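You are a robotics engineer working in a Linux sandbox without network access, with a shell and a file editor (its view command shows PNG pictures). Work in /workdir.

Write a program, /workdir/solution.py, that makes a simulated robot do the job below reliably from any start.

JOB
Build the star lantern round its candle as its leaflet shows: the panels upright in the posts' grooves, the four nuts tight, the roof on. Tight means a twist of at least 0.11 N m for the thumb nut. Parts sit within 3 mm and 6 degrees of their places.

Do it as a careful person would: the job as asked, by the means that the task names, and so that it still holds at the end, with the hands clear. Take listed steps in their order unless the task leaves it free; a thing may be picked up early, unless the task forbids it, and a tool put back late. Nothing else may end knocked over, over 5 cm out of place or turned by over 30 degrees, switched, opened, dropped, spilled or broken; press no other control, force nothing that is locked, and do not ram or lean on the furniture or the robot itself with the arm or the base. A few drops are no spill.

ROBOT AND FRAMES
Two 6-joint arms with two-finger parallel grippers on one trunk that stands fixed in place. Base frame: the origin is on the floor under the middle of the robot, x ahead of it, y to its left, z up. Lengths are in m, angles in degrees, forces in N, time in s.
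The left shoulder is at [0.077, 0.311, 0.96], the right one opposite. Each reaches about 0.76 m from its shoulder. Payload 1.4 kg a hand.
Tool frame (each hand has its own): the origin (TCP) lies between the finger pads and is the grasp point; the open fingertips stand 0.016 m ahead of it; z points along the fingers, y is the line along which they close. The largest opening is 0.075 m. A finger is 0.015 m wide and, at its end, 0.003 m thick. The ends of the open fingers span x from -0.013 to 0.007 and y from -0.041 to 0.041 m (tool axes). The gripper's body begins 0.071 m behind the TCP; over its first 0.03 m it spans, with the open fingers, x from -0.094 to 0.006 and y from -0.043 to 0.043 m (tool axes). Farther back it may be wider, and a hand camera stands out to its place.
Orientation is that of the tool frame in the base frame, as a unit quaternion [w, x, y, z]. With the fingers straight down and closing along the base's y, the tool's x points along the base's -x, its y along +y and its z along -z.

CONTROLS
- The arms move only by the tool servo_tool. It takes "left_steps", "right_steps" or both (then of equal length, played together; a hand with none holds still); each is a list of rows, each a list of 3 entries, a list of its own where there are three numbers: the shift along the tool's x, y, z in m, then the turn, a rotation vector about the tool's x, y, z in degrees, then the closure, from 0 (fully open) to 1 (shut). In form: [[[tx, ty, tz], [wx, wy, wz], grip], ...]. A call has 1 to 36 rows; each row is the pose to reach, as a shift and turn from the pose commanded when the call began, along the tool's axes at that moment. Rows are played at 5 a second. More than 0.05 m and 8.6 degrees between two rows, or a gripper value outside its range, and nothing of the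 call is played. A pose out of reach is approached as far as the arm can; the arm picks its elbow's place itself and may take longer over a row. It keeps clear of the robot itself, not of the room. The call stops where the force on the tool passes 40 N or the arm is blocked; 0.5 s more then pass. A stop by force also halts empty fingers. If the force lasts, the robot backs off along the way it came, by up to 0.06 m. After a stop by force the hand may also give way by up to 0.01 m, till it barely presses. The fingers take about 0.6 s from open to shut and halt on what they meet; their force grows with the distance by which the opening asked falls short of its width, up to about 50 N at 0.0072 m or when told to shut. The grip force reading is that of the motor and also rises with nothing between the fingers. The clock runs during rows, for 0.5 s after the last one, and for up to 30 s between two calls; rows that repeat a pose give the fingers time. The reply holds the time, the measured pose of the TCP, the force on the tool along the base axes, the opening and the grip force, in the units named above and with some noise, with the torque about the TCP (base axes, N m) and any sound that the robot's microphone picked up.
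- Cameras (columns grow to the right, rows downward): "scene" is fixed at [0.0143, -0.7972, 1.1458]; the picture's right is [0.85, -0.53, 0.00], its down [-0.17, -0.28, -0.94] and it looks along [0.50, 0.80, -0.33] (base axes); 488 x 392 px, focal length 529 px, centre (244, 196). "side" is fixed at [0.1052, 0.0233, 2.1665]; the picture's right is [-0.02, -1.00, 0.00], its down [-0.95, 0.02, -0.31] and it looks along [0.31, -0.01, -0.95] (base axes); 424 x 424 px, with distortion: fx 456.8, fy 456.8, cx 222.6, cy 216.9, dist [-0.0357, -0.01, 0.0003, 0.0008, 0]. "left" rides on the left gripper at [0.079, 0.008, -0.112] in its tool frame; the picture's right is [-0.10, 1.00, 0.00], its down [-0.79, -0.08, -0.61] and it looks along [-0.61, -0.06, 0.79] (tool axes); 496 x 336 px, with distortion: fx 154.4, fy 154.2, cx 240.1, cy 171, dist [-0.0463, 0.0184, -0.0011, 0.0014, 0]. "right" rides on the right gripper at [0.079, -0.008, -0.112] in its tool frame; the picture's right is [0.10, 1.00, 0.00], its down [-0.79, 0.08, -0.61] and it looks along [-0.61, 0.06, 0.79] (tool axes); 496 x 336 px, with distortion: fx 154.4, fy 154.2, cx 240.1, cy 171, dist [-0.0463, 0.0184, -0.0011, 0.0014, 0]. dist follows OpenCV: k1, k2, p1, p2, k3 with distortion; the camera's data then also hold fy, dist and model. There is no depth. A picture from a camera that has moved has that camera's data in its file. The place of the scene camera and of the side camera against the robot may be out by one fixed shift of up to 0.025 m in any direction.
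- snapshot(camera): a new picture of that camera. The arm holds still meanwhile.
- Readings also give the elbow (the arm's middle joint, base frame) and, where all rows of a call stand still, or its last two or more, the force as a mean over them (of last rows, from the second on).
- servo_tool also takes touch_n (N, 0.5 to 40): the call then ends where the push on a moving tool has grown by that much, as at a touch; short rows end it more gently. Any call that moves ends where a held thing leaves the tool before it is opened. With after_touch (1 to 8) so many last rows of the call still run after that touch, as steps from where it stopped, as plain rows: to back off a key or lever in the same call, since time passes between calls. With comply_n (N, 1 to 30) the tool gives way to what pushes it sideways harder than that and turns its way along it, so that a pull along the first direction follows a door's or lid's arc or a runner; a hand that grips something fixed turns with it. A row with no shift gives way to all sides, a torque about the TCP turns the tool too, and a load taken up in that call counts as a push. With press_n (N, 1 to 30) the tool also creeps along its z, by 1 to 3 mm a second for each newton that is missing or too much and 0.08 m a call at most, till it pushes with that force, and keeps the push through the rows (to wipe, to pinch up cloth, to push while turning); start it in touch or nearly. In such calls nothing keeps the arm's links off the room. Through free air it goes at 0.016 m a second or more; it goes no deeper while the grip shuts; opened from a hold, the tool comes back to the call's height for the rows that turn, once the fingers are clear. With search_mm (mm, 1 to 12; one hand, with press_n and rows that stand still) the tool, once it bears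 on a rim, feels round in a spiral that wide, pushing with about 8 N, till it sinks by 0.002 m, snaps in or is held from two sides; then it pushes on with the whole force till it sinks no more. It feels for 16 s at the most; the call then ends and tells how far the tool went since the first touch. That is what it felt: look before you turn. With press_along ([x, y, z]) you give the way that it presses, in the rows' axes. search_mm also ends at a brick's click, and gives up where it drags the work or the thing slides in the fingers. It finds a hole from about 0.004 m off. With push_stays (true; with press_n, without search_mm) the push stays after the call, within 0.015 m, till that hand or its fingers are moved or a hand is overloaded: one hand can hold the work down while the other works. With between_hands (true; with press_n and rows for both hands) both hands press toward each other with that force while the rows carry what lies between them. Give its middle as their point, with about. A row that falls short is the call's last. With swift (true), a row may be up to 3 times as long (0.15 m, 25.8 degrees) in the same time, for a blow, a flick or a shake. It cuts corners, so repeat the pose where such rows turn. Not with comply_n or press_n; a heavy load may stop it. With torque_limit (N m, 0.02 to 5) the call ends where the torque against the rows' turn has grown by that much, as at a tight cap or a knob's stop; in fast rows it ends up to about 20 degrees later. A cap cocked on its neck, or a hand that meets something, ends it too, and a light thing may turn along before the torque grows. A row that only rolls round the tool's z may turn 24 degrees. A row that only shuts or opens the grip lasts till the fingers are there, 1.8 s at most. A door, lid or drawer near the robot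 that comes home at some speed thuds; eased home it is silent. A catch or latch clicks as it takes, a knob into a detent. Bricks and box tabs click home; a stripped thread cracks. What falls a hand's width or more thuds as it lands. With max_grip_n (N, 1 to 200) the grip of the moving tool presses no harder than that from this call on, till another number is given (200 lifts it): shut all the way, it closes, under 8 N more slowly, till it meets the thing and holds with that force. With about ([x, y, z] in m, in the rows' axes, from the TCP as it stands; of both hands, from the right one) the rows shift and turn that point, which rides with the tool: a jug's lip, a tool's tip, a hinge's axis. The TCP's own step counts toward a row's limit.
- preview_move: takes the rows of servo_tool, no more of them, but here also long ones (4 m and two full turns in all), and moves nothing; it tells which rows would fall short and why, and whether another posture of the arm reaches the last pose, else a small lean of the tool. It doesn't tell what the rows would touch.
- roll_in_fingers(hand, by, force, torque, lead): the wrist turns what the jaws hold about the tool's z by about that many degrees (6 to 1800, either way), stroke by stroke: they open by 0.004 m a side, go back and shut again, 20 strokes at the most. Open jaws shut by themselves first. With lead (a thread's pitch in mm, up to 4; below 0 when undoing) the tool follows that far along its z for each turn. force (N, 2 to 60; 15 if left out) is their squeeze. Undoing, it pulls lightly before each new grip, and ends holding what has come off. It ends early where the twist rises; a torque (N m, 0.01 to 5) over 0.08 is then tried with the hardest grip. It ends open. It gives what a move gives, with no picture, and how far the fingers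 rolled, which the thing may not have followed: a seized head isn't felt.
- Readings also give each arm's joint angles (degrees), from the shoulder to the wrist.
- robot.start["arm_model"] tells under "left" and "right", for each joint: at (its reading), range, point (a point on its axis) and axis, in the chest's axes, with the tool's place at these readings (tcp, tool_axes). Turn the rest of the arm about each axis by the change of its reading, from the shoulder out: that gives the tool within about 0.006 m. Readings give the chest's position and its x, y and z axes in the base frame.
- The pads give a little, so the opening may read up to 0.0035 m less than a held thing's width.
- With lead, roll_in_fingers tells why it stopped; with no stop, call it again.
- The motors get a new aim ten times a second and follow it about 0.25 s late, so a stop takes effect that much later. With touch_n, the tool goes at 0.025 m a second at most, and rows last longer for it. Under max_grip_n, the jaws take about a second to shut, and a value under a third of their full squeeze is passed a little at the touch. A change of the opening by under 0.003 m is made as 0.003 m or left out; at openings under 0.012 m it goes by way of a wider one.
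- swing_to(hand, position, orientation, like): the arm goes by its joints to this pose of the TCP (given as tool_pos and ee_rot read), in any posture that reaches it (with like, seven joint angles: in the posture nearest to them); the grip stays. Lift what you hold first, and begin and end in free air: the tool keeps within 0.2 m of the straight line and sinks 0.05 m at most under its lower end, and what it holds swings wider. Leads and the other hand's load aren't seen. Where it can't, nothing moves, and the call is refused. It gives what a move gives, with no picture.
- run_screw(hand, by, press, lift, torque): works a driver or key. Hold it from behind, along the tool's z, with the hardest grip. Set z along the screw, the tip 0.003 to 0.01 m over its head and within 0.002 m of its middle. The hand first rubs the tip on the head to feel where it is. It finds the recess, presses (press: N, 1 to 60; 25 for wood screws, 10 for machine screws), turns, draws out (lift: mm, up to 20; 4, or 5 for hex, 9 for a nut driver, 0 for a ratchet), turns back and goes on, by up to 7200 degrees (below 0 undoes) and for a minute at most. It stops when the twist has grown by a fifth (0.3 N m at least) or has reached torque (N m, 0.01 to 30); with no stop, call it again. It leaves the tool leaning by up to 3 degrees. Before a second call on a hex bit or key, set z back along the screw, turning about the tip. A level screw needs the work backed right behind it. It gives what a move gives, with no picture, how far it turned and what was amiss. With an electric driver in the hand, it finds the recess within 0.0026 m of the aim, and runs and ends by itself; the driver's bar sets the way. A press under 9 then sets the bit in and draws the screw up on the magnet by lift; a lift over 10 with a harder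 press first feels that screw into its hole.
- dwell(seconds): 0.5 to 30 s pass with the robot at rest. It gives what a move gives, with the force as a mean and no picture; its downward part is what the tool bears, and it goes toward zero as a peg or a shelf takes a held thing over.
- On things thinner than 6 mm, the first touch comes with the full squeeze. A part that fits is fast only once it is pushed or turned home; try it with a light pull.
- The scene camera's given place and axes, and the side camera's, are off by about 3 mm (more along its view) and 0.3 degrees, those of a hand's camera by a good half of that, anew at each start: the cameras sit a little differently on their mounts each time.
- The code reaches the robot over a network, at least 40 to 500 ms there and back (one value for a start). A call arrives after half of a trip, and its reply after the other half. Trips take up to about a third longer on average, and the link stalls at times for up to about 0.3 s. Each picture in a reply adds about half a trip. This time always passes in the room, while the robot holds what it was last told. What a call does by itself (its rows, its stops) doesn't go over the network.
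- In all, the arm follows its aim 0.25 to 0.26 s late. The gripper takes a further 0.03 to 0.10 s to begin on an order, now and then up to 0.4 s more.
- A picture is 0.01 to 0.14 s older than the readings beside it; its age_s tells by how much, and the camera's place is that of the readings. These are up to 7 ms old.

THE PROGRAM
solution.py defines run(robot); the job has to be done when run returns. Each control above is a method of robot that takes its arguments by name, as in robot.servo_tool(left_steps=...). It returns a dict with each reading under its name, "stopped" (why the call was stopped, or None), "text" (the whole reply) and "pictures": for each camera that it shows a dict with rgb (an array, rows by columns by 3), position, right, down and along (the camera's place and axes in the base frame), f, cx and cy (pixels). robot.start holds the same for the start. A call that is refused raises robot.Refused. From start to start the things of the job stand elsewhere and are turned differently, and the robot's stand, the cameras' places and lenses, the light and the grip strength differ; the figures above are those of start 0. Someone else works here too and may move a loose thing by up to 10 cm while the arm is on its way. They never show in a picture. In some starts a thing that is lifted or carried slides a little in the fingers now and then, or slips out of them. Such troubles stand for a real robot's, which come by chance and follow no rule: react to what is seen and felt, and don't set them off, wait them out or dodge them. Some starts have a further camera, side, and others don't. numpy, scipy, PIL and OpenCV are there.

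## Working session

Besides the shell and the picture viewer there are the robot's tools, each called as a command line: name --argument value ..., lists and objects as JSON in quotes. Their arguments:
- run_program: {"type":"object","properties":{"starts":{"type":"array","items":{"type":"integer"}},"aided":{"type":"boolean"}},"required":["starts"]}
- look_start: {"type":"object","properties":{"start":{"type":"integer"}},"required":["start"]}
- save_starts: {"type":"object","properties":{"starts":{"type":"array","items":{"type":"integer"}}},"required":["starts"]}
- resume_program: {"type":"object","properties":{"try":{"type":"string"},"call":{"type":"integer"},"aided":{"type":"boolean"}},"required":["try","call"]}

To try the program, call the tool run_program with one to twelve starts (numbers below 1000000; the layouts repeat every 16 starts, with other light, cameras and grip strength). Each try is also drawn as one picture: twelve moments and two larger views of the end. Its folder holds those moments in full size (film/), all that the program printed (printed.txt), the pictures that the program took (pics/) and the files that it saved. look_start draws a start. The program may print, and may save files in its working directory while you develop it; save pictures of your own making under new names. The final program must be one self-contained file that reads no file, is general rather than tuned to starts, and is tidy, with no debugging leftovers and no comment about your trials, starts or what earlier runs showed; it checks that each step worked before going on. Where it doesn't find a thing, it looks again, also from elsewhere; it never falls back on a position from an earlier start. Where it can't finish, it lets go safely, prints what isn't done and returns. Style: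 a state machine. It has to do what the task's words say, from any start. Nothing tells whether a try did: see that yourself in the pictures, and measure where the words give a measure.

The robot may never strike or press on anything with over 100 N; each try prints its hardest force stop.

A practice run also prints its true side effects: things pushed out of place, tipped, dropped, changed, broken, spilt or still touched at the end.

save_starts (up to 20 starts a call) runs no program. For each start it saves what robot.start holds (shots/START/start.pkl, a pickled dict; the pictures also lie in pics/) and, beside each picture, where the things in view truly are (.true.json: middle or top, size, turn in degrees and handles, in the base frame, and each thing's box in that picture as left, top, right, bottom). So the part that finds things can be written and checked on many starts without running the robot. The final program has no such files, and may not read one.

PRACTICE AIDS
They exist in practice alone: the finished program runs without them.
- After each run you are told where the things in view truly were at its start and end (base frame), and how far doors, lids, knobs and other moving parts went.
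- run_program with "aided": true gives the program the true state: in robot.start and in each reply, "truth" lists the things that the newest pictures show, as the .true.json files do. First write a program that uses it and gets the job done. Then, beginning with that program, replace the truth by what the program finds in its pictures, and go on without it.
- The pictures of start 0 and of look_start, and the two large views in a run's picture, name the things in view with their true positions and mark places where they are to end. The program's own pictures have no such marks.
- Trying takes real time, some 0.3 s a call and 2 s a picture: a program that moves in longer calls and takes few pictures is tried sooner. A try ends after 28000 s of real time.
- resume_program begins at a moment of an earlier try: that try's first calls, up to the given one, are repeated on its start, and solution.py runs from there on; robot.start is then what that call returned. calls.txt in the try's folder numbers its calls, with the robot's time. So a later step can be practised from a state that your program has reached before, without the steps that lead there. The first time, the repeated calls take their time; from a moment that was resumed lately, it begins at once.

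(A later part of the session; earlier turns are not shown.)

```bash
cd /workdir && cat src/a_geo.py src/b_shapes.py src/c_arm.py
```

```text
"""Builds the star lantern: cup, candle, posts, panels, top frame, nuts, roof.

The hand cameras fit edge models of the parts to their pictures. A Kalman filter
turns these fits into the parts' poses and into the error of each arm. Every part
is planned as a grasp that is reachable and free at both its ends, steered to its
seat by sight, and checked there. A state machine orders the steps and repeats
those that fail.
"""
import collections
import contextlib
import functools
import itertools

import cv2
import numpy as np
from scipy.spatial import ConvexHull
from scipy.spatial.transform import Rotation

MM = 1e-3
DEG = np.pi / 180
HANDS = ("left", "right")
UP = np.array([0.0, 0.0, 1.0])


# ---------------------------------------------------------------- poses

def rot_x(a):
    c, s = np.cos(a), np.sin(a)
    return np.array([[1, 0, 0], [0, c, -s], [0, s, c]])


def rot_y(a):
    c, s = np.cos(a), np.sin(a)
    return np.array([[c, 0, s], [0, 1, 0], [-s, 0, c]])


def rot_z(a):
    c, s = np.cos(a), np.sin(a)
    return np.array([[c, -s, 0], [s, c, 0], [0, 0, 1]])


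def rot_exp(w):
    return cv2.Rodrigues(np.asarray(w, float))[0]


def rot_log(R):
    return Rotation.from_matrix(R).as_rotvec()


def pose(p=(0, 0, 0), R=None):
    T = np.eye(4)
    T[:3, 3] = p
    if R is not None:
        T[:3, :3] = R
    return T


def inv(T):
    return pose(-T[:3, :3].T @ T[:3, 3], T[:3, :3].T)


def apply(T, points):
    return np.asarray(points) @ T[:3, :3].T + T[:3, 3]


def shifted(T, d):
    return pose(T[:3, 3] + d, T[:3, :3])


def nudged(T, d):
    """T shifted by d[:3] and turned about its own origin by d[3:], in its parent's axes."""
    return pose(T[:3, 3] + d[:3], rot_exp(d[3:]) @ T[:3, :3])


def offset(A, B):
    """The nudge that takes pose A to pose B."""
    return np.r_[B[:3, 3] - A[:3, 3], rot_log(B[:3, :3] @ A[:3, :3].T)]


def unit(v):
    v = np.asarray(v, float)
    return v / np.maximum(np.linalg.norm(v, axis=-1, keepdims=True), 1e-12)


def norm(v):
    return float(np.linalg.norm(v))


def skew(v):
    return np.array([[0, -v[2], v[1]], [v[2], 0, -v[0]], [-v[1], v[0], 0]])


def wrap(a, period=2 * np.pi):
    return (a + period / 2) % period - period / 2


def yaw_of(T):
    return float(np.arctan2(T[1, 0] - T[0, 1], T[0, 0] + T[1, 1]))


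def tilt_of(T):
    return float(np.arccos(np.clip(T[2, 2], -1, 1)))



# ---------------------------------------------------------------- shapes

TEAL, BROWN, BRASS, WOOD, BLUE, WAX, RED, TABLE, GREY = range(9)


def rect(a, b, x=0.0, y=0.0):
    return [(x - a, y - b), (x + a, y - b), (x + a, y + b), (x - a, y + b)]


def circle(r, x=0.0, y=0.0, n=16):
    return [(x + r * np.cos(t), y + r * np.sin(t)) for t in np.arange(n) * 2 * np.pi / n]


def corners(low, high):
    return np.array(list(itertools.product(*zip(low, high))), float)


class Shape:
    """Edges for the cameras, and convex solids for sight lines and clearances. Built in mm."""

    def __init__(self):
        self.edges, self.hulls = [], []

    def edge(self, a, b, one_face, other_face, tone, smooth=False):
        self.edges.append(np.r_[a, b, unit(one_face), unit(other_face), tone, smooth])

    def solid(self, points, tone=GREY):
        self.hulls.append((np.array(points, float) * MM, tone))

    def prism(self, outline, low, high, tone, solid=True):
        faces = self.rim(outline, high, tone, 1)
        for i, (a, b) in enumerate(zip(outline, outline[1:] + outline[:1])):
            self.edge([*a, low], [*b, low], -UP, faces[i], tone)
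            self.edge([*a, low], [*a, high], faces[i - 1], faces[i], tone)
        if solid:
            self.solid([(*a, z) for a in outline for z in (low, high)], tone)

    def rim(self, outline, z, tone, outward=-1, face=UP):
        """Where walls meet a level face: the walls of a hole, or with outward=1 of a block."""
        faces = []
        for a, b in zip(outline, outline[1:] + outline[:1]):
            faces.append(outward * unit([b[1] - a[1], a[0] - b[0], 0]))
            self.edge([*a, z], [*b, z], face, faces[-1], tone)
        return faces

    def lathe(self, profile, tone, at=(0, 0), n=20, solid=True):
        """A turned solid, or with n=4 a square one; profile lists radius, height, is-sharp."""
        turn = (np.arange(n + 1) + 0.5) * 2 * np.pi / n
        scale = np.sqrt(2) if n == 4 else 2 / (1 + np.cos(np.pi / n))
        rings = [np.c_[at[0] + r * scale * np.cos(turn), at[1] + r * scale * np.sin(turn),
                       np.full(n + 1, z)] for r, z, _ in profile]
        middle, below = turn[:-1] + np.pi / n, None
        for j, ((r0, z0, sharp), (r1, z1, _)) in enumerate(zip(profile, profile[1:])):
            faces = np.c_[(z1 - z0) * np.cos(middle), (z1 - z0) * np.sin(middle), np.full(n, r0 - r1)]
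            for i in range(n):
                if z1 != z0:
                    self.edge(rings[j][i], rings[j + 1][i], faces[i - 1], faces[i], tone, n != 4)
                if j:
                    self.edge(rings[j][i], rings[j][i + 1], below[i], faces[i], tone, not sharp)
            below = faces
        if solid:
            self.solid(np.vstack([ring[:-1:1 if n == 4 else 2] for ring in rings]), tone)

    def close(self, spacing=4.0):
        """Derives the face planes, the points along the solids' edges and those on their faces."""
        table = np.array(self.edges).reshape(-1, 14)
        self.a, self.b = table[:, :3] * MM, table[:, 3:6] * MM
        self.one_face, self.other_face = table[:, 6:9], table[:, 9:12]
        self.tone, self.smooth = table[:, 12].astype(int), table[:, 13] > 0
        planes, wire, skin = [], [], []
        rng = np.random.default_rng(0)
        hulls = [ConvexHull(points) for points, _ in self.hulls]
        patch = sum(hull.area for hull in hulls) / 300
        for hull, (points, tone) in zip(hulls, self.hulls):
            planes.append(np.unique(hull.equations.round(6), axis=0))
            for i, (triangle, beside) in enumerate(zip(hull.simplices, hull.neighbors)):
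                a, b, c = points[triangle]
                for (p, q), j in zip(((b, c), (a, c), (a, b)), beside):
                    if j > i and hull.equations[i, :3] @ hull.equations[j, :3] < 0.9999:
                        wire.append(np.linspace(p, q, int(norm(q - p) / (spacing * MM)) + 2))
                count = int(norm(np.cross(b - a, c - a)) / 2 / patch + rng.random())
                for mix in rng.dirichlet((1, 1, 1), count):
                    skin.append(np.r_[mix @ points[triangle], hull.equations[i, :3], tone])
        self.planes = np.vstack(planes)
        self.firsts = np.cumsum([0] + [len(p) for p in planes[:-1]])
        wire = np.vstack(wire)
        self.wire = wire[np.unique((wire / (spacing * MM / 2)).round(), axis=0, return_index=True)[1]]
        self.tips = np.vstack([hull.points[hull.vertices] for hull in hulls])
        self.skin, self.patch = np.array(skin), patch
        self.low, self.high = self.tips.min(0), self.tips.max(0)
        self.centre = (self.low + self.high) / 2
        self.radius = np.linalg.norm(self.tips - self.centre, axis=1).max()
        return self

    def distance(self, points):
        """For each point a lower bound of its distance to the solids; negative inside."""
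        heights = points @ self.planes[:, :3].T + self.planes[:, 3]
        return np.maximum.reduceat(heights, self.firsts, axis=1).min(1)

    def blocks(self, eye, points, grow):
        """Which of the sight lines from eye to the points pass through a solid grown by grow."""
        at_eye = self.planes[:, :3] @ eye + self.planes[:, 3] - grow
        rise = (points - eye) @ self.planes[:, :3].T
        rise[np.abs(rise) < 1e-12] = 1e-12
        t = -at_eye / rise
        enter = np.maximum.reduceat(np.where(rise < 0, t, 0), self.firsts, axis=1)
        leave = np.minimum.reduceat(np.where(rise > 0, t, 1), self.firsts, axis=1)
        return (np.maximum(enter, 0) < np.minimum(leave, 1)).any(1)


def gap_between(one, A, other, B, enough):
    """The clearance between two posed shapes; any value from enough on stands for more."""
    if norm(apply(A, one.centre) - apply(B, other.centre)) - one.radius - other.radius > enough:
        return enough
    least, T = enough, inv(A) @ B
    for shape, points in ((one, apply(T, other.wire)), (other, apply(inv(T), one.wire))):
        near = points[((points > shape.low - enough) & (points < shape.high + enough)).all(1)]
        if len(near):
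            least = min(least, shape.distance(near).min())
    return least


# The kit, in mm. Each part's origin is the middle of its foot.
TABLE_Z, MAT_Z = 0.740, 0.749
MAT_HALF = (180, 380)
ROD, ROD_TOP, PLATE = 42, 116, 18
SOCKET_FLOOR, RECESS_FLOOR, CUP_FLOOR = 14, 14, 2
POST_HEIGHT, FRAME_HEIGHT = 85, 8
RACK_SLOTS = tuple((-20 + 42 * k, 300) for k in range(4))
FRAME_STAND = (70, -290)


def mat_shape():
    s = Shape()
    s.prism(rect(*MAT_HALF), -9, 0, TEAL)
    return s.close(40)


def stands_shape():
    """The panels' rack and the frame's rails, which are fixed to the mat."""
    s = Shape()
    s.solid(corners((-43, 253, 0), (128, 347, 17)), TEAL)
    for y in (-320, -260):
        s.solid(corners((0, y - 4, 0), (140, y + 4, 9)), TEAL)
    return s.close(8)


def room_shape():
    """The leaflet behind the mat and the wall at its left, in the mat's frame."""
    s = Shape()
    s.solid([(x, y, z) for y in (-330, 330) for x, z in ((185, -9), (340, 265), (450, -9))])
    s.solid(corners((-700, 630, -9), (450, 700, 700)))
    return s.close(60)


def base_shape():
    s = Shape()
    s.prism(rect(60, 60), 0, PLATE - 0.6, BROWN)
    s.rim(circle(21, n=24), PLATE - 0.4, BROWN)
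    for x, y in rect(ROD, ROD):
        s.rim(rect(10.65, 10.65, x, y), PLATE - 0.4, BROWN)
        s.lathe([(2, PLATE + 2, 0), (2, ROD_TOP - 1.5, 0), (1, ROD_TOP, 0), (0, ROD_TOP, 0)],
                BRASS, (x, y), 12)
    return s.close(3)


def post_shape():
    """The grooves face +x and +y."""
    s, top = Shape(), POST_HEIGHT
    s.prism(rect(9.9, 9.9), 0, top, WOOD)
    for z, face in ((top, UP), (0, -UP)):
        s.rim(circle(2.75, n=12), z, WOOD, face=face)
    for R in (np.eye(3), rot_z(np.pi / 2)):
        for y in (-2.5, 2.5):
            s.edge(R @ [9.9, y, 0], R @ [9.9, y, top], R[:, 0], R[:, 0], WOOD)
            for z, face in ((top, UP), (0, -UP)):
                s.edge(R @ [9.9, y, z], R @ [5.3, y, z], face, face, WOOD)
        for z, face in ((top, UP), (0, -UP)):
            s.edge(R @ [5.3, -2.5, z], R @ [5.3, 2.5, z], face, face, WOOD)
    return s.close()


def panel_shape():
    s = Shape()
    s.prism(rect(36, 2), 0, 80, BLUE)
    star = [((9.7 if i % 2 else 25) * np.sin(i * np.pi / 5), 40.5 + (9.7 if i % 2 else 25) * np.cos(i * np.pi / 5))
            for i in range(11)]
    for y in (-2, 2):
        for (x0, z0), (x1, z1) in zip(star, star[1:]):
            s.edge([x0, y, z0], [x1, y, z1], [0, y, 0], [0, y, 0], BLUE)
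    return s.close()


def frame_shape():
    s, top = Shape(), FRAME_HEIGHT
    s.prism(rect(60, 60), 0, top, BROWN, solid=False)
    for z, face in ((top, UP), (0, -UP)):
        s.rim(rect(24.3, 24.3), z, BROWN, face=face)
        for x, y in rect(ROD, ROD):
            s.rim(circle(3.1, x, y, 12), z, BROWN, face=face)
    for k in range(4):
        s.solid(corners((24.3, -60, 0), (60, 24.3, top)) @ rot_z(k * np.pi / 2).round(), BROWN)
    return s.close(5)


def nut_shape():
    s = Shape()
    s.lathe([(0, 0, 1), (8.3, 0, 1), (8.3, 10.6, 0), (7.05, 13.6, 0), (4.15, 15.5, 0), (0, 16, 0)], BRASS)
    s.rim(circle(2.3, n=10), 0, BRASS, face=-UP)
    return s.close()


def cup_shape():
    s = Shape()
    s.lathe([(0, 0, 1), (19.8, 0, 1), (19.8, 16, 1), (18, 16, 1), (18, CUP_FLOOR, 1), (0, CUP_FLOOR, 0)],
            BRASS, n=24, solid=False)
    s.solid([(x, y, z) for x, y in circle(19.8, n=12) for z in (0, CUP_FLOOR)], BRASS)
    for k in range(12):
        s.solid([rot_z(turn * np.pi / 6) @ [r, 0, z] for turn in (k, k + 1) for r in (18.4, 19.9) for z in (0, 16)], BRASS)
    return s.close()


def candle_shape():
    s = Shape()
    s.lathe([(0, 0, 0), (15.9, 0, 0), (17, 1.1, 0), (17, 38.9, 0), (15.9, 40, 0), (0, 40, 0)], WAX, n=24)
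    s.solid([(x, y, z) for x, y in circle(2.5, n=6) for z in (40, 50)], WAX)
    return s.close()


def roof_shape():
    s = Shape()
    s.lathe([(0, 7, 1), (31, 7, 1), (31, 9.6, 1), (7, 29, 1), (0, 29, 0)], RED, n=4)
    s.lathe([(0, 32.5, 0), (8, 32.5, 1), (8, 41.5, 1), (5, 44, 1), (0, 44, 0)], BRASS, n=16)
    s.solid(corners((-23, -23, 0), (23, 23, 7)), RED)
    return s.close()


# A finger's sections along the tool's z: z, least x, inner and outer face beyond the opening.
FINGER = ((16, -5, 0, 2), (6, -13, 0, 3), (-10, -25, 0.5, 5.5), (-28, -42, 1.5, 12.5),
          (-41, -57, 2, 18), (-50, -85, 3, 22), (-54, -94, 3, 24), (-71, -94, 3.5, 24))


@functools.lru_cache(maxsize=None)
def gripper_shape(opening):
    """A gripper with its camera, at an opening in whole mm, in the tool's frame."""
    s = Shape()
    for side in (-1, 1):
        for first, last in ((0, 2), (2, 4), (4, 7)):
            s.solid([(x, side * (opening / 2 + y), z) for z, least, inner, outer in FINGER[first:last + 1]
                     for x in (least, 6.5) for y in (inner, outer)])
    s.solid(corners((-94, -opening / 2 - 4, -72), (6, opening / 2 + 4, -62)))
    s.solid(corners((-94, -43, -93), (4, 43, -72)))
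    s.solid([(x, y, z) for x, y in circle(31, -44, 0, 8) + [(-96, -16), (-96, 16)] for z in (-190, -93)])
    return s.close(5)


def camera_shape():
    s = Shape()
    s.solid(corners((-15, -15, -128), (75, 15, -116)))
    s.solid([(87 + x, y, z - 122) for x, z in circle(16, n=4) for y in (-22, 22)])
    return s.close(6)


def block_shape(low, high, spacing=15):
    s = Shape()
    s.solid(corners(low, high))
    return s.close(spacing)


SHAPES = {"mat": mat_shape(), "base": base_shape(), "cup": cup_shape(), "candle": candle_shape(),
          "post": post_shape(), "panel": panel_shape(), "frame": frame_shape(), "nut": nut_shape(),
          "roof": roof_shape()}
STANDS, ROOM, CAMERA = stands_shape(), room_shape(), camera_shape()
TABLE_TOP = block_shape((-215, -700, -100), (450, 700, -9), 200)
PLATFORM = block_shape((-100, -445, 795), (163, 445, 860))
WRIST = block_shape((-65, -40, -35), (40, 40, 105))
FOREARM = block_shape((-95, -38, -30), (-20, 38, 250))


# ---------------------------------------------------------------- arms

UPPER_ARM, FOREARM_SPAN, WRIST_SPAN = 0.264, np.array([-0.06, 0.0, 0.245]), 0.074
TCP = np.array([0.044, 0.0, 0.1664])
LIMITS = np.array([[-140, 140], [-80, 115], [24, 168], [-85.5, 85.5], [-84, 84], [-115, 115]]) * DEG
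JOINT_AXES = (2, 1, 1, 1, 0, 2)

# An arm's errors: joint offsets, sag per N m, the shoulder's place, two link lengths,
# the camera's mount, and the play that the last motion has left in the joints.
OFFSETS, SAG, SHOULDER, LINKS, MOUNT, PLAY = (
    slice(0, 6), slice(6, 10), slice(10, 16), slice(16, 18), slice(18, 24), slice(24, 30))
PLAY_SPREAD = np.array([0.16, 0.06, 0.06, 0.09, 0.1, 0.1]) * DEG
USUAL_SAG = np.array([0.05, -0.03, 0.5, 0.9]) * DEG
ERROR_SPREAD = np.r_[[2 * DEG] * 6, np.array([0.04, 0.08, 0.2, 0.2]) * DEG, [6 * MM] * 3, [0.7 * DEG] * 3,
                     [1.2 * MM] * 2, [2 * MM] * 3, [0.25 * DEG] * 3, PLAY_SPREAD]


def link_frames(shoulder, q, stretch=(0.0, 0.0)):
    """The frames of the six joints and of the tool. The joints: swing, shoulder, elbow, pitch, side, roll."""
    spans = ((0, 0, 0), (0.02, 0, 0), (0, 0, UPPER_ARM + stretch[0]), FOREARM_SPAN + stretch[1] * UP,
             (0, 0, WRIST_SPAN), (0, 0, 0))
    frames, T = [], shoulder
    for span, axis, angle in zip(spans, JOINT_AXES, q):
        T = T @ pose(span, (rot_x, rot_y, rot_z)[axis](angle))
        frames.append(T)
    return frames + [T @ pose(TCP)]


def joint_angles(shoulder, T, stretch=(0.0, 0.0)):
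    """The joint angles for one tool pose or a stack of them; NaN out of reach."""
    T = inv(shoulder) @ T
    R = T[..., :3, :3]
    wrist = T[..., :3, 3] - R @ TCP
    swing = np.arctan2(wrist[..., 1], wrist[..., 0])
    c, s = np.cos(swing)[..., None], np.sin(swing)[..., None]
    ahead, across = c * R[..., 0, :] + s * R[..., 1, :], c * R[..., 1, :] - s * R[..., 0, :]
    pitch = np.arctan2(ahead[..., 2], R[..., 2, 2]) % (2 * np.pi)
    u = np.hypot(wrist[..., 0], wrist[..., 1]) - 0.02 - WRIST_SPAN * np.sin(pitch)
    v = wrist[..., 2] - WRIST_SPAN * np.cos(pitch)
    span = FOREARM_SPAN + stretch[1] * UP
    upper, fore, crook = UPPER_ARM + stretch[0], norm(span), np.arctan2(-span[0], span[2])
    bend = (u * u + v * v - upper ** 2 - fore ** 2) / (2 * upper * fore)
    bend = np.arccos(np.where(np.abs(bend) <= 1, bend, np.nan))
    lean = np.arctan2(u, v) - np.arctan2(fore * np.sin(bend), upper + fore * np.cos(bend))
    return np.stack([swing, lean, bend + crook, pitch - lean - bend - crook,
                     -np.arcsin(np.clip(across[..., 2], -1, 1)), np.arctan2(across[..., 0], across[..., 1])], -1)


def gravity_torques(q):
    """What the arm's weight puts on the shoulder, elbow, pitch and side joints, in N m."""
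    a1, a2, a3, side = q[..., 1], q[..., 1] + q[..., 2], q[..., 1:4].sum(-1), q[..., 4]
    pitch = (0.98 + 0.53 * np.cos(side)) * np.sin(a3)
    elbow = pitch + 17.7 * (0.245 * np.sin(a2) - 0.06 * np.cos(a2))
    return np.stack([elbow + 7.4 * np.sin(a1), elbow, pitch, 0.53 * np.cos(a3) * np.sin(side)], -1)


def twists(T):
    """The matrix that turns a nudge of pose T into a twist about the world's origin."""
    J = np.eye(6)
    J[:3, 3:] = skew(T[:3, 3])
    return J


def spun(R):
    return np.kron(np.eye(2), R)


def read_pose(reply, hand):
    w, x, y, z = reply[hand + "_ee_rot"]
    return pose(reply[hand + "_tool_pos"], Rotation.from_quat([x, y, z, w]).as_matrix())


def camera_pose(picture):
    U, _, V = np.linalg.svd(np.c_[picture["right"], picture["down"], picture["along"]])
    return pose(picture["position"], U @ V)


class Arm:
    """What is known of one arm: its readings, and the errors between them and its true pose."""

    def __init__(self, name, start, first):
        self.name, self.side = name, 1 if name == "left" else -1
        self.shoulder = pose((0.06, 0.3 * self.side, 0.96))
        self.states = slice(first, first + len(ERROR_SPREAD))
        self.errors = np.zeros(len(ERROR_SPREAD))
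        self.errors[SAG] = USUAL_SAG
        self.aim = read_pose(start, name)
        self.mount = inv(self.aim) @ camera_pose(start["pictures"][name])
        self.closure, self.width, self.droop, self.adrift = 0.0, 0.0, np.zeros(6), False
        self.read(start)

    def read(self, reply):
        self.q = joint_angles(self.shoulder, read_pose(reply, self.name))
        self.opening, self.joints = reply[self.name + "_finger_gap"], reply[self.name + "_joint angles"]

    @property
    def holds(self):
        """Whether the fingers still stand on what they took."""
        return self.width > 0 and self.opening > max(0.4 * self.width, self.width - 5 * MM)

    def bends(self, q):
        more = np.zeros(np.shape(q))
        more[..., 1:5] = gravity_torques(q) * self.errors[SAG]
        return self.errors[OFFSETS] + more

    def frames(self, q=None):
        """The true frames at the readings q, or as the arm stands."""
        q, play = (self.q, self.errors[PLAY]) if q is None else (q, 0)
        return link_frames(nudged(self.shoulder, self.errors[SHOULDER]), q + self.bends(q) + play,
                           self.errors[LINKS])

    def tool(self, q=None):
        return self.frames(q)[-1]

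    def eye(self):
        """The camera's true pose in the tool's frame."""
        return nudged(self.mount, self.errors[MOUNT])

    def solve(self, T):
        """The readings at which the tool truly stands at T; NaN where it cannot."""
        q = joint_angles(nudged(self.shoulder, self.errors[SHOULDER]), T, self.errors[LINKS])
        q = q - self.bends(q)
        return np.where(((q > LIMITS[:, 0]) & (q < LIMITS[:, 1])).all(-1, keepdims=True), q, np.nan)

    def slopes(self, camera=False):
        """The twist of the tool, or of its camera, for a change of each error."""
        frames = self.frames()
        J = np.zeros((6, len(ERROR_SPREAD)))
        for i, (T, axis) in enumerate(zip(frames, JOINT_AXES)):
            J[:, i] = np.r_[np.cross(T[:3, 3], T[:3, axis]), T[:3, axis]]
        J[:, SAG] = J[:, 1:5] * gravity_torques(self.q)
        J[:, SHOULDER] = twists(frames[0])
        J[:3, LINKS] = np.c_[frames[1][:3, 2], frames[2][:3, 2]]
        J[:, PLAY] = J[:, OFFSETS]
        if camera:
            J[:, MOUNT] = twists(frames[-1] @ self.eye()) @ spun(frames[-1][:3, :3])
        return J

    def bodies(self, q=None, opening=None):
        """The posed shapes of the hand, its camera, the wrist and the forearm."""
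        frames = self.frames(q)
        hand = gripper_shape(round((self.opening if opening is None else opening) / MM))
        return [(hand, frames[6]), (CAMERA, frames[6]), (WRIST, frames[3]), (FOREARM, frames[2])]


def tool_pose(place, heading, tilt, roll=0.0):
    """Fingers down, leaning by tilt towards heading, then rolled about their own axis."""
    return pose(place, rot_z(heading) @ rot_y(np.pi - tilt) @ rot_z(roll))
```

```bash
cd /workdir && cat src/d_view.py src/e_world.py
```

```text
# ---------------------------------------------------------------- pictures

# Colours are log(red / green), log(blue / green) and log(green), less those of the mat.
# Per tone: the first two, their change with the third, their spreads and correlation,
# then the third and its spread.
TONES = np.array([
    [0.000, 0.000, -0.025, 0.017, 0.035, 0.030, -0.3, -0.05, 0.30],
    [0.550, -0.326, 0.039, -0.065, 0.060, 0.075, -0.7, -0.68, 0.30],
    [0.358, -0.650, -0.091, 0.450, 0.110, 0.210, -0.7, -0.35, 0.42],
    [0.336, -0.264, -0.045, 0.073, 0.035, 0.040, -0.6, 0.00, 0.32],
    [-0.181, 0.600, -0.059, 0.037, 0.080, 0.130, -0.5, -0.93, 0.32],
    [0.250, -0.165, 0.001, 0.070, 0.028, 0.030, -0.6, 0.31, 0.30],
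    [0.880, 0.020, -0.177, 0.049, 0.150, 0.050, -0.2, -0.75, 0.35],
    [0.338, -0.226, -0.048, 0.060, 0.022, 0.028, -0.4, 0.29, 0.26],
    [0.186, 0.059, -0.044, 0.033, 0.045, 0.045, -0.2, -0.90, 0.55]], np.float32)


def balanced_colours(rgb):
    logs = np.log(cv2.GaussianBlur(rgb.astype(np.float32), (0, 0), 0.6) + 6)
    colours = np.dstack([logs[..., 0] - logs[..., 1], logs[..., 2] - logs[..., 1], logs[..., 1]])
    some, mat = colours[::3, ::3].reshape(-1, 3), np.array([-0.175, -0.08, 4.75], np.float32)
    for window in ((0.11, 0.12, 0.7), (0.05, 0.05, 0.5), (0.03, 0.03, 0.4)):
        near = some[(np.abs(some - mat) < window).all(1)]
        if len(near) > 30:
            mat = np.median(near, axis=0)
    return colours - mat


def tone_chances(rgb):
    """For each tone a map of the chance that a pixel shows it, from 0 to 255."""
    red, blue, light = np.moveaxis(balanced_colours(rgb), 2, 0).copy()
    odds = []
    for u, v, du, dv, su, sv, r, level, sl in TONES:
        a, b = (red - u - du * light) / su, (blue - v - dv * light) / sv
        off = (a * a - 2 * r * a * b + b * b) / (1 - r * r) + ((light - level) / sl) ** 2
        odds.append((1 + off / 12) ** -7.5 / (su * sv * sl * np.sqrt(1 - r * r)))
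    chances = np.array(odds) / (sum(odds) + 1)
    chances[WOOD] += 0.6 * chances[TABLE] + 0.4 * chances[WAX]
    return np.round(np.minimum(chances, 1) * 255).astype(np.uint8)


class View:
    """One picture, with its camera's pose T and the posed shapes of the robot that may hide things."""

    def __init__(self, picture, arm=None, stance=()):
        self.arm, self.stance = arm, stance
        self.rgb = np.ascontiguousarray(picture["rgb"])
        self.size = np.array(self.rgb.shape[1::-1])
        self.focal = np.array([picture["f"], picture.get("fy", picture["f"])])
        self.centre = np.array([picture["cx"], picture["cy"]]) - 0.5
        self.dist = np.array(picture.get("dist", np.zeros(5)), float)
        self.image, self.chances = self.rgb.astype(np.float32), tone_chances(self.rgb)
        self.T = self.reading = camera_pose(picture)
        self.screens = []

    @property
    def eye(self):
        return self.T[:3, 3]

    def chance(self, tone, uv):
        return pixels(self.chances[tone], uv) / np.float32(255)

    def project(self, points):
        """The points' pixels, and which of them lie within the picture."""
        P = (points - self.eye) @ self.T[:3, :3]
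        z = np.maximum(P[..., 2], 1e-3)
        x, y = np.clip(P[..., 0] / z, -3, 3), np.clip(P[..., 1] / z, -3, 3)
        k1, k2, p1, p2, k3 = self.dist
        r2 = x * x + y * y
        near = np.minimum(r2, 4)
        radial = 1 + near * (k1 + near * (k2 + near * k3))
        uv = np.stack([x * radial + 2 * p1 * x * y + p2 * (r2 + 2 * x * x),
                       y * radial + p1 * (r2 + 2 * y * y) + 2 * p2 * x * y], -1) * self.focal + self.centre
        return uv, (P[..., 2] > 0.02) & (r2 < 3.5) & ((uv > 2) & (uv < self.size - 3)).all(-1)

    def open_part(self, screens, level, step=2):
        """A map of where the camera sees down to the given level past all screens."""
        u, v = np.meshgrid(*(np.arange(0, n, step) + (step - 1) / 2 for n in self.size))
        K = np.array([[self.focal[0], 0, self.centre[0]], [0, self.focal[1], self.centre[1]], [0, 0, 1]])
        rays = cv2.undistortPoints(np.c_[u.ravel(), v.ravel()][:, None], K, self.dist)[:, 0]
        rays = np.c_[rays, np.ones(len(rays))] @ self.T[:3, :3].T
        points = self.eye + rays * ((self.eye[2] - level) / np.maximum(-rays[:, 2:], 0.2))
        free = in_sight(self.eye, points, screens).reshape(u.shape).astype(np.float32)
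        return cv2.resize(free, None, fx=step, fy=step)[:self.size[1], :self.size[0]]


def pixels(image, uv):
    uv = uv.astype(np.float32)
    flat = uv.reshape(len(uv), -1, 2)
    values = cv2.remap(image, flat[..., 0], flat[..., 1], cv2.INTER_LINEAR, borderMode=cv2.BORDER_REPLICATE)
    return values.reshape(uv.shape[:-1] + image.shape[2:])


def in_sight(eye, points, screens):
    """Which points are not hidden from eye. A screen is a shape, its pose and a margin."""
    free = np.ones(len(points), bool)
    rays = points - eye
    lengths = np.linalg.norm(rays, axis=1)
    for shape, T, grow in screens:
        centre, radius = apply(T, shape.centre) - eye, shape.radius + 2 * abs(grow)
        along = rays @ centre / lengths
        near = free & (centre @ centre - along ** 2 < radius ** 2) & (along > -radius) & (along - radius < lengths)
        if near.any():
            back = inv(T)
            free[near] = ~shape.blocks(apply(back, eye), apply(back, points[near]), grow)
    return free


class Outline:
    """Points on the visible edges of a posed shape, and where the picture shows these edges."""

    def __init__(self, view, shape, T, screens, reach):
        eye = apply(inv(T), view.eye)
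        rays = eye - (shape.a + shape.b) / 2
        one, other = (rays * shape.one_face).sum(1) > 0, (rays * shape.other_face).sum(1) > 0
        rim = one != other
        shown = np.nonzero(np.where(shape.smooth | (reach > 4), rim, one | other))[0]
        run, rays = shape.b[shown] - shape.a[shown], rays[shown]
        length = np.linalg.norm(np.cross(run, rays), axis=1) / (rays * rays).sum(1) * view.focal[0]
        count = np.clip(np.round(length / 2.5 + 0.3), 0, 60).astype(int)
        edge = np.repeat(shown, count)
        part = (np.arange(len(edge)) - np.repeat(np.cumsum(count) - count, count) + 0.5) / np.repeat(count, count)
        points = apply(T, shape.a[edge] + part[:, None] * (shape.b[edge] - shape.a[edge]))
        uv, good = view.project(points)
        good[good] = in_sight(view.eye, points[good], screens + [(shape, T, -0.4 * MM)])
        edge, self.points, self.uv = edge[good], points[good], uv[good]
        self.rim, self.tone = rim[edge], shape.tone[edge]
        if len(edge) < 4:
            self.points, self.rim, self.shift, self.strength = self.points[:0], self.rim[:0], np.zeros(0), np.zeros(0)
            return
        moves = (view.project(self.points[:, None] + 1e-5 * np.eye(3))[0] - self.uv[:, None]) / 1e-5
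        self.along = unit(np.einsum("nk,nkd->nd", (shape.b[edge] - shape.a[edge]) @ T[:3, :3].T, moves))
        self.across = self.along[:, ::-1] * [-1, 1]
        slope = np.einsum("nkd,nd->nk", moves, self.across)
        outward = (shape.one_face[edge] + shape.other_face[edge]) @ T[:3, :3].T
        flip = np.where((slope * outward).sum(1) < 0, -1, 1)[:, None]
        self.across, slope = self.across * flip, slope * flip
        self.slopes = np.c_[slope, np.cross(self.points, slope)]
        self.shift, self.strength = (self.by_tone if reach > 4 else self.by_contrast)(view, reach)

    def __len__(self):
        return len(self.points)

    def profiles(self, view, steps):
        uv = self.uv[:, None] + steps[:, None] * self.across[:, None]
        chance = np.zeros(uv.shape[:2])
        for tone in np.unique(self.tone):
            chance[self.tone == tone] = view.chance(tone, uv[self.tone == tone])
        return uv, chance

    def by_tone(self, view, reach):
        """Where the shape's tone ends, seen from inside."""
        width = int(np.clip(reach / 2, 3, 8))
        steps = np.arange(-int(reach) - width, int(reach) + width) + 0.5
        total = np.pad(np.cumsum(self.profiles(view, steps)[1], axis=1), ((0, 0), (1, 0)))
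        drop = (2 * total[:, width:-width] - total[:, :-2 * width] - total[:, 2 * width:]) / width
        places = np.arange(-int(reach), int(reach) + 1)
        best = (drop * np.exp(-0.5 * (places / reach) ** 2)).argmax(1)
        return places[best].astype(float), np.clip(drop[np.arange(len(best)), best] * 1.5, 0, 1) ** 2

    def by_contrast(self, view, reach):
        """The likeliest step of colour across each edge, to a fraction of a pixel."""
        steps = np.arange(-np.ceil(reach) - 2, np.ceil(reach) + 2.1, 0.5)
        uv, chance = self.profiles(view, steps)
        colour = sum(pixels(view.image, uv + k * self.along[:, None]) for k in (-1, 0, 1)) / 3
        step = colour[:, 5:-1] - colour[:, 1:-5]
        step -= 0.6 * self.rim[:, None, None] * step.mean(2, keepdims=True)
        step = np.linalg.norm(step, axis=2)
        gate = np.where(self.rim[:, None], 0.15 + 0.85 * chance[:, :-8] * (1 - 0.6 * chance[:, 8:]), 0.5)
        before, here, after, places = step[:, :-2], step[:, 1:-1], step[:, 2:], steps[4:-4]
        strength = ((here >= after) & (here > before)) * gate * here ** 2 / (here ** 2 + 12 ** 2)
        best = (strength * np.sqrt(here) * np.exp(-0.5 * (places / reach) ** 2)).argmax(1)
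        at = np.arange(len(best)), best
        bend = np.minimum(before[at] - 2 * here[at] + after[at], -1e-6)
        return places[best] + np.clip(0.25 * (before[at] - after[at]) / bend, -0.5, 0.5), strength[at]

    def evidence(self, twist, tolerance):
        """Information matrix and vector about the shape's twist against the camera.

        Points that miss by more than tolerance pixels after the given twist count little,
        and the points of one outline are not independent: more of them add less and less,
        and the light may widen or shift it as a whole.
        """
        miss = self.shift - self.slopes @ twist
        weight = self.strength / (1 + (miss / tolerance) ** 2) ** 2
        weight = weight / (1 + weight.sum() / 50) / (0.6 * tolerance) ** 2
        columns = np.c_[self.slopes, self.shift, 0.35 * self.rim, 0.1 * self.across]
        A = columns.T @ (columns * weight[:, None])
        A = A[:6, :7] - A[:6, 7:] @ np.linalg.solve(A[7:, 7:] + np.eye(3), A[7:, :7])
        return A[:, :6], A[:, 6]

    def support(self):
        """For each point how well the picture bears it out, from 0 to 1."""
        return self.strength * np.exp(-0.5 * (self.shift / 0.6) ** 2)


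def refine(views, shape, T, screens, deviations, reaches, axes=np.eye(3)):
    """Draws a shape's pose to the edges in the views. The deviations of its middle are along the axes."""
    for reach in reaches:
        middle = pose(apply(T, shape.centre), axes)
        J = twists(middle) @ spun(axes) * deviations
        outlines = [o for o in (Outline(view, shape, T, view.screens + screens, reach) for view in views) if len(o)]
        step = np.zeros(6)
        for ease in (2.5, 1.0) if outlines else ():
            A, b = map(sum, zip(*(o.evidence(J @ step, ease * (0.4 + 0.2 * reach)) for o in outlines)))
            step = np.linalg.solve(J.T @ A @ J + np.eye(6), J.T @ b)
        T = middle @ nudged(np.eye(4), step * deviations) @ inv(middle) @ T
    return T


def merit(views, shape, T, screens):
    """How well views bear a pose out: a sum to compare poses by, and the shares of its rim and its tone."""
    total = rim = borne = area = matched = 0.0
    for view in views:
        outline = Outline(view, shape, T, view.screens + screens, 1.5)
        support = outline.support()
        seen, share = tone_match(view, shape, T, view.screens + screens)
        total += (support - np.where(outline.rim, 0.3, 0.15)).sum() + seen * (share - 0.5) / 12
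        rim, borne = rim + outline.rim.sum(), borne + support[outline.rim].sum()
        area, matched = area + seen, matched + seen * share
    return total, borne / (rim + 10), matched / (area + 30)


def tone_match(view, shape, T, screens):
    """The visible area of a posed shape in pixels, and the share of it that has the shape's tones."""
    points, normals = apply(T, shape.skin[:, :3]), shape.skin[:, 3:6] @ T[:3, :3].T
    rays = view.eye - points
    area = (rays * normals).sum(1) / np.linalg.norm(rays, axis=1) ** 3 * shape.patch * view.focal[0] ** 2
    uv, good = view.project(points)
    good &= area > 0
    good[good] = in_sight(view.eye, points[good], screens + [(shape, T, -0.4 * MM)])
    total, matched = area[good].sum(), 0.0
    for tone in np.unique(shape.skin[good, 6]):
        of_tone = good & (shape.skin[:, 6] == tone)
        matched += area[of_tone] @ view.chance(int(tone), uv[of_tone])
    return total, matched / max(total, 1e-9)


# ---------------------------------------------------------------- the filter

def spread(shift, turn, height=None, lean=None):
    """Standard deviations of a nudge from mm and degrees; height and lean default to shift and turn."""
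    height, lean = shift if height is None else height, turn if lean is None else lean
    return np.r_[np.array([shift, shift, height]) * MM, np.array([lean, lean, turn]) * DEG]


MAT_DOUBT = spread(15, 2, 5, 0.001)


class Thing:
    """A part, or the mat. Its pose is kept in the frame of what carries it: the mat, a hand or the base."""

    def __init__(self, kind, first):
        self.kind, self.shape = kind, SHAPES[kind]
        self.states = slice(first, first + 6)
        self.local = self.carrier = self.seat = self.last_seen = None
        self.done, self.searches = False, 0

    @property
    def known(self):
        return self.local is not None and (not isinstance(self.carrier, Thing) or self.carrier.known)

    @property
    def held(self):
        return isinstance(self.carrier, Arm)

    def rides(self, owner):
        """Whether it is owner, or moves with it."""
        return owner in (self, self.carrier) or (isinstance(self.carrier, Thing) and self.carrier.rides(owner))

    @property
    def middle(self):
        return apply(self.T, self.shape.centre)

    def parent(self):
        if self.carrier is None:
            return np.eye(4)
        return self.carrier.tool() if self.held else self.carrier.T

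    @property
    def T(self):
        return self.parent() @ self.local


class World:
    """A Kalman filter over both arms' errors and the poses of all things."""

    KIT = ["mat", "base", "cup", "candle", "frame", "roof"] + ["post", "panel", "nut"] * 4

    def __init__(self, start):
        n = len(ERROR_SPREAD)
        self.arms = [Arm(name, start, i * n) for i, name in enumerate(HANDS)]
        self.things = [Thing(kind, 2 * n + 6 * i) for i, kind in enumerate(self.KIT)]
        self.mat, self.base = self.things[:2]
        self.veils = []
        self.P = np.diag(np.r_[ERROR_SPREAD, ERROR_SPREAD, np.zeros(6 * len(self.KIT))] ** 2)

    def parts(self, kind=None):
        return [thing for thing in self.things[1:] if thing.known and kind in (None, thing.kind)]

    def other(self, arm):
        return self.arms[arm is self.arms[0]]

    def forget(self, states, deviations):
        self.P[states, :] = self.P[:, states] = 0
        self.P[states, states] = np.diag(np.square(deviations))

    def put(self, thing, T, deviations):
        thing.carrier = None if thing is self.mat else self.mat
        thing.local = inv(thing.parent()) @ T
        self.forget(thing.states, deviations)

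    def lose(self, thing):
        """From now on the thing's place is unknown."""
        if thing.known:
            thing.last_seen, thing.searches = inv(self.mat.T) @ thing.T, 0
        thing.local = thing.carrier = thing.seat = None
        thing.done = False
        self.forget(thing.states, np.zeros(6))

    def loosen(self, thing, deviations, about=None):
        """Adds doubt about a thing's pose; its turns are about a point in its carrier's frame."""
        M = twists(pose(np.zeros(3) if about is None else about - thing.local[:3, 3])) * deviations
        self.P[thing.states, thing.states] += M @ M.T

    def moved(self, arm, kept=np.zeros(6)):
        """A motion keeps these shares of the play in the joints, and adds a new, unknown one."""
        states = slice(arm.states.start + PLAY.start, arm.states.stop)
        arm.errors[PLAY] *= kept
        self.P[states, :] *= kept[:, None]
        self.P[:, states] *= kept
        self.P[states, states] += np.diag((1 - kept ** 2) * PLAY_SPREAD ** 2)

    def slopes(self, owner, camera=False):
        """The twist of a thing, a tool or its camera for a change of each state."""
        J = np.zeros((6, len(self.P)))
        if isinstance(owner, Arm):
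            J[:, owner.states] = owner.slopes(camera)
        elif owner is not None:
            J += self.slopes(owner.carrier)
            J[:, owner.states] = twists(owner.T) @ spun(owner.parent()[:3, :3])
        return J

    def hand_over(self, thing, carrier):
        """From now on the thing moves with carrier."""
        T, J = thing.T, self.slopes(thing)
        thing.carrier = carrier
        thing.local = inv(thing.parent()) @ T
        F = np.eye(len(self.P))
        F[thing.states] = np.linalg.solve(twists(T) @ spun(thing.parent()[:3, :3]), J - self.slopes(carrier))
        self.P = F @ self.P @ F.T

    def shift_states(self, d):
        for arm in self.arms:
            arm.errors = arm.errors + d[arm.states]
        for thing in self.things:
            if thing.local is not None:
                thing.local = nudged(thing.local, d[thing.states])

    def screens(self, but=None):
        """The shapes on the table that may hide a thing."""
        screens = [(thing.shape, thing.T, 0.2 * MM) for thing in self.parts() if thing is not but]
        return screens + [(STANDS, self.mat.T, 0.0), (self.mat.shape, self.mat.T, -2 * MM), (PLATFORM, np.eye(4), 0.01)]

    def ground(self, points):
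        """The height of what lies under points in the mat's frame: table, mat, rack, rails, base or frame."""
        x, y = points[..., 0] / MM, points[..., 1] / MM
        on_mat = (np.abs(x) < MAT_HALF[0]) & (np.abs(y) < MAT_HALF[1])
        on_rack = (np.abs(x - 42) < 85) & (np.abs(y - 300) < 47)
        on_rails = (np.abs(x - 70) < 70) & (np.abs(np.abs(y + 290) - 30) < 4)
        heights = np.select([on_rack, on_rails, on_mat], [17 * MM, 9 * MM, 0], TABLE_Z - MAT_Z)
        for kind, top in (("base", PLATE), ("frame", FRAME_HEIGHT)):
            for T in [inv(self.mat.T) @ thing.T for thing in self.parts(kind) if not thing.held]:
                heights[(np.abs(apply(inv(T), points)[..., :2]) < 60 * MM).all(-1)] = T[2, 3] + top * MM
        return heights

    def dropped(self, kind, R, middle):
        """The pose, in the mat's frame, of a part turned by R and let down with its middle over a point."""
        shape = SHAPES[kind]
        T = pose(np.r_[middle[:2], 0] - R @ shape.centre, R)
        points = apply(T, shape.wire)
        heights = self.ground(points)
        if kind == "panel" and R[2, 2] > 0.9:
            heights = np.minimum(heights, 4 * MM)
        return shifted(T, UP * (heights - points[:, 2]).max())

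    def stance(self):
        return [(arm.q, arm.opening) for arm in self.arms]

    def stand(self, stance):
        for arm, (q, opening) in zip(self.arms, stance):
            arm.q, arm.opening = q, opening

    def view(self, picture, arm):
        """A hand camera's picture, with how both arms stand in it."""
        view = View(picture, arm, self.stance())
        self.place_view(view)
        return view

    def fit_mounts(self, views):
        """The cameras' places as read on their tools; a mean, since the tools' readings are rounded."""
        for k, arm in enumerate(self.arms):
            mounts = [inv(link_frames(arm.shoulder, view.stance[k][0])[-1]) @ view.reading
                      for view in views if view.arm is arm]
            arm.mount = nudged(arm.mount, np.mean([offset(arm.mount, mount) for mount in mounts], axis=0))

    def calibrate(self, batches, reach):
        """Goes through batches of earlier views, with all the first doubt about the arms and the mat."""
        now = self.stance()
        self.forget(self.mat.states, MAT_DOUBT)
        for arm in self.arms:
            self.forget(arm.states, ERROR_SPREAD)
        for views in batches:
            self.observe(views, reach)
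            for arm in self.arms:
                self.moved(arm)
        self.stand(now)

    def place_view(self, view):
        self.stand(view.stance)
        arm = view.arm
        arm.q = joint_angles(arm.shoulder, view.reading @ inv(arm.mount))
        view.T = arm.tool() @ arm.eye()
        view.screens = [(arm.bodies()[0][0], arm.tool(), 1.5 * MM)]
        view.screens += [(shape, T, 3 * MM) for shape, T in self.other(arm).bodies()]

    def blur(self, view, thing, J):
        """How far off the thing's corners may appear, in pixels."""
        points = apply(thing.T, corners(thing.shape.low, thing.shape.high))
        C = J @ self.P @ J.T
        moves = [np.c_[np.eye(3), -skew(point)] for point in points]
        return view.focal[0] * np.mean([np.sqrt(np.trace(M @ C @ M.T) / 2) / max(norm(point - view.eye), 0.05)
                                        for M, point in zip(moves, points)])

    def observe(self, views, widest=40):
        """Updates the filter by the things' edges in hand cameras' pictures, from coarse to fine."""
        total, slopes, reaches = np.zeros(len(self.P)), {}, {}
        for view in views:
            self.place_view(view)
            eye = self.slopes(view.arm, camera=True)
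            for thing in [self.mat] + self.parts():
                slopes[view, thing] = self.slopes(thing) - eye
                reaches[view, thing] = np.clip(2.5 * self.blur(view, thing, slopes[view, thing]), 3, widest)
        while reaches:
            found = [(Outline(view, thing.shape, thing.T, view.screens + self.screens(thing), reach),
                      slopes[view, thing], reach) for (view, thing), reach in reaches.items()]
            step = np.zeros(len(total))
            for ease in (2.5, 1.5, 1.0):
                information, pull = np.zeros(self.P.shape), np.zeros(len(total))
                for outline, J, reach in found:
                    if len(outline):
                        A, b = outline.evidence(J @ step, ease * (0.25 + 0.2 * reach))
                        information, pull = information + J.T @ A @ J, pull + J.T @ b
                P = np.linalg.solve(np.eye(len(total)) + self.P @ information, self.P)
                step = P @ (pull + information @ total) - total
            total += step
            self.shift_states(step)
            for view in views:
                self.place_view(view)
            if max(reaches.values()) <= 1.5:
                self.P = (P + P.T) / 2
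                break
            reaches = {key: max(reach * 0.65, 1.5) for key, reach in reaches.items()}

    def follow(self, thing, views, deviations):
        """Goes after a thing that may have shifted on its carrier. Returns the shares of its rim and its tone."""
        screens = self.screens(thing)
        T = refine(views, thing.shape, thing.T, screens, deviations, (14, 9, 6, 3.5, 2, 1.5), thing.parent()[:3, :3])
        here, there = (merit(views, thing.shape, each, screens) for each in (thing.T, T))
        if there[0] < here[0] + 0.15 * abs(here[0]) + 4:
            return here[1:]
        middle = apply(thing.local, thing.shape.centre)
        thing.local = inv(thing.parent()) @ T
        self.loosen(thing, deviations / 2, middle)
        self.observe(views, 3)
        return there[1:]
```

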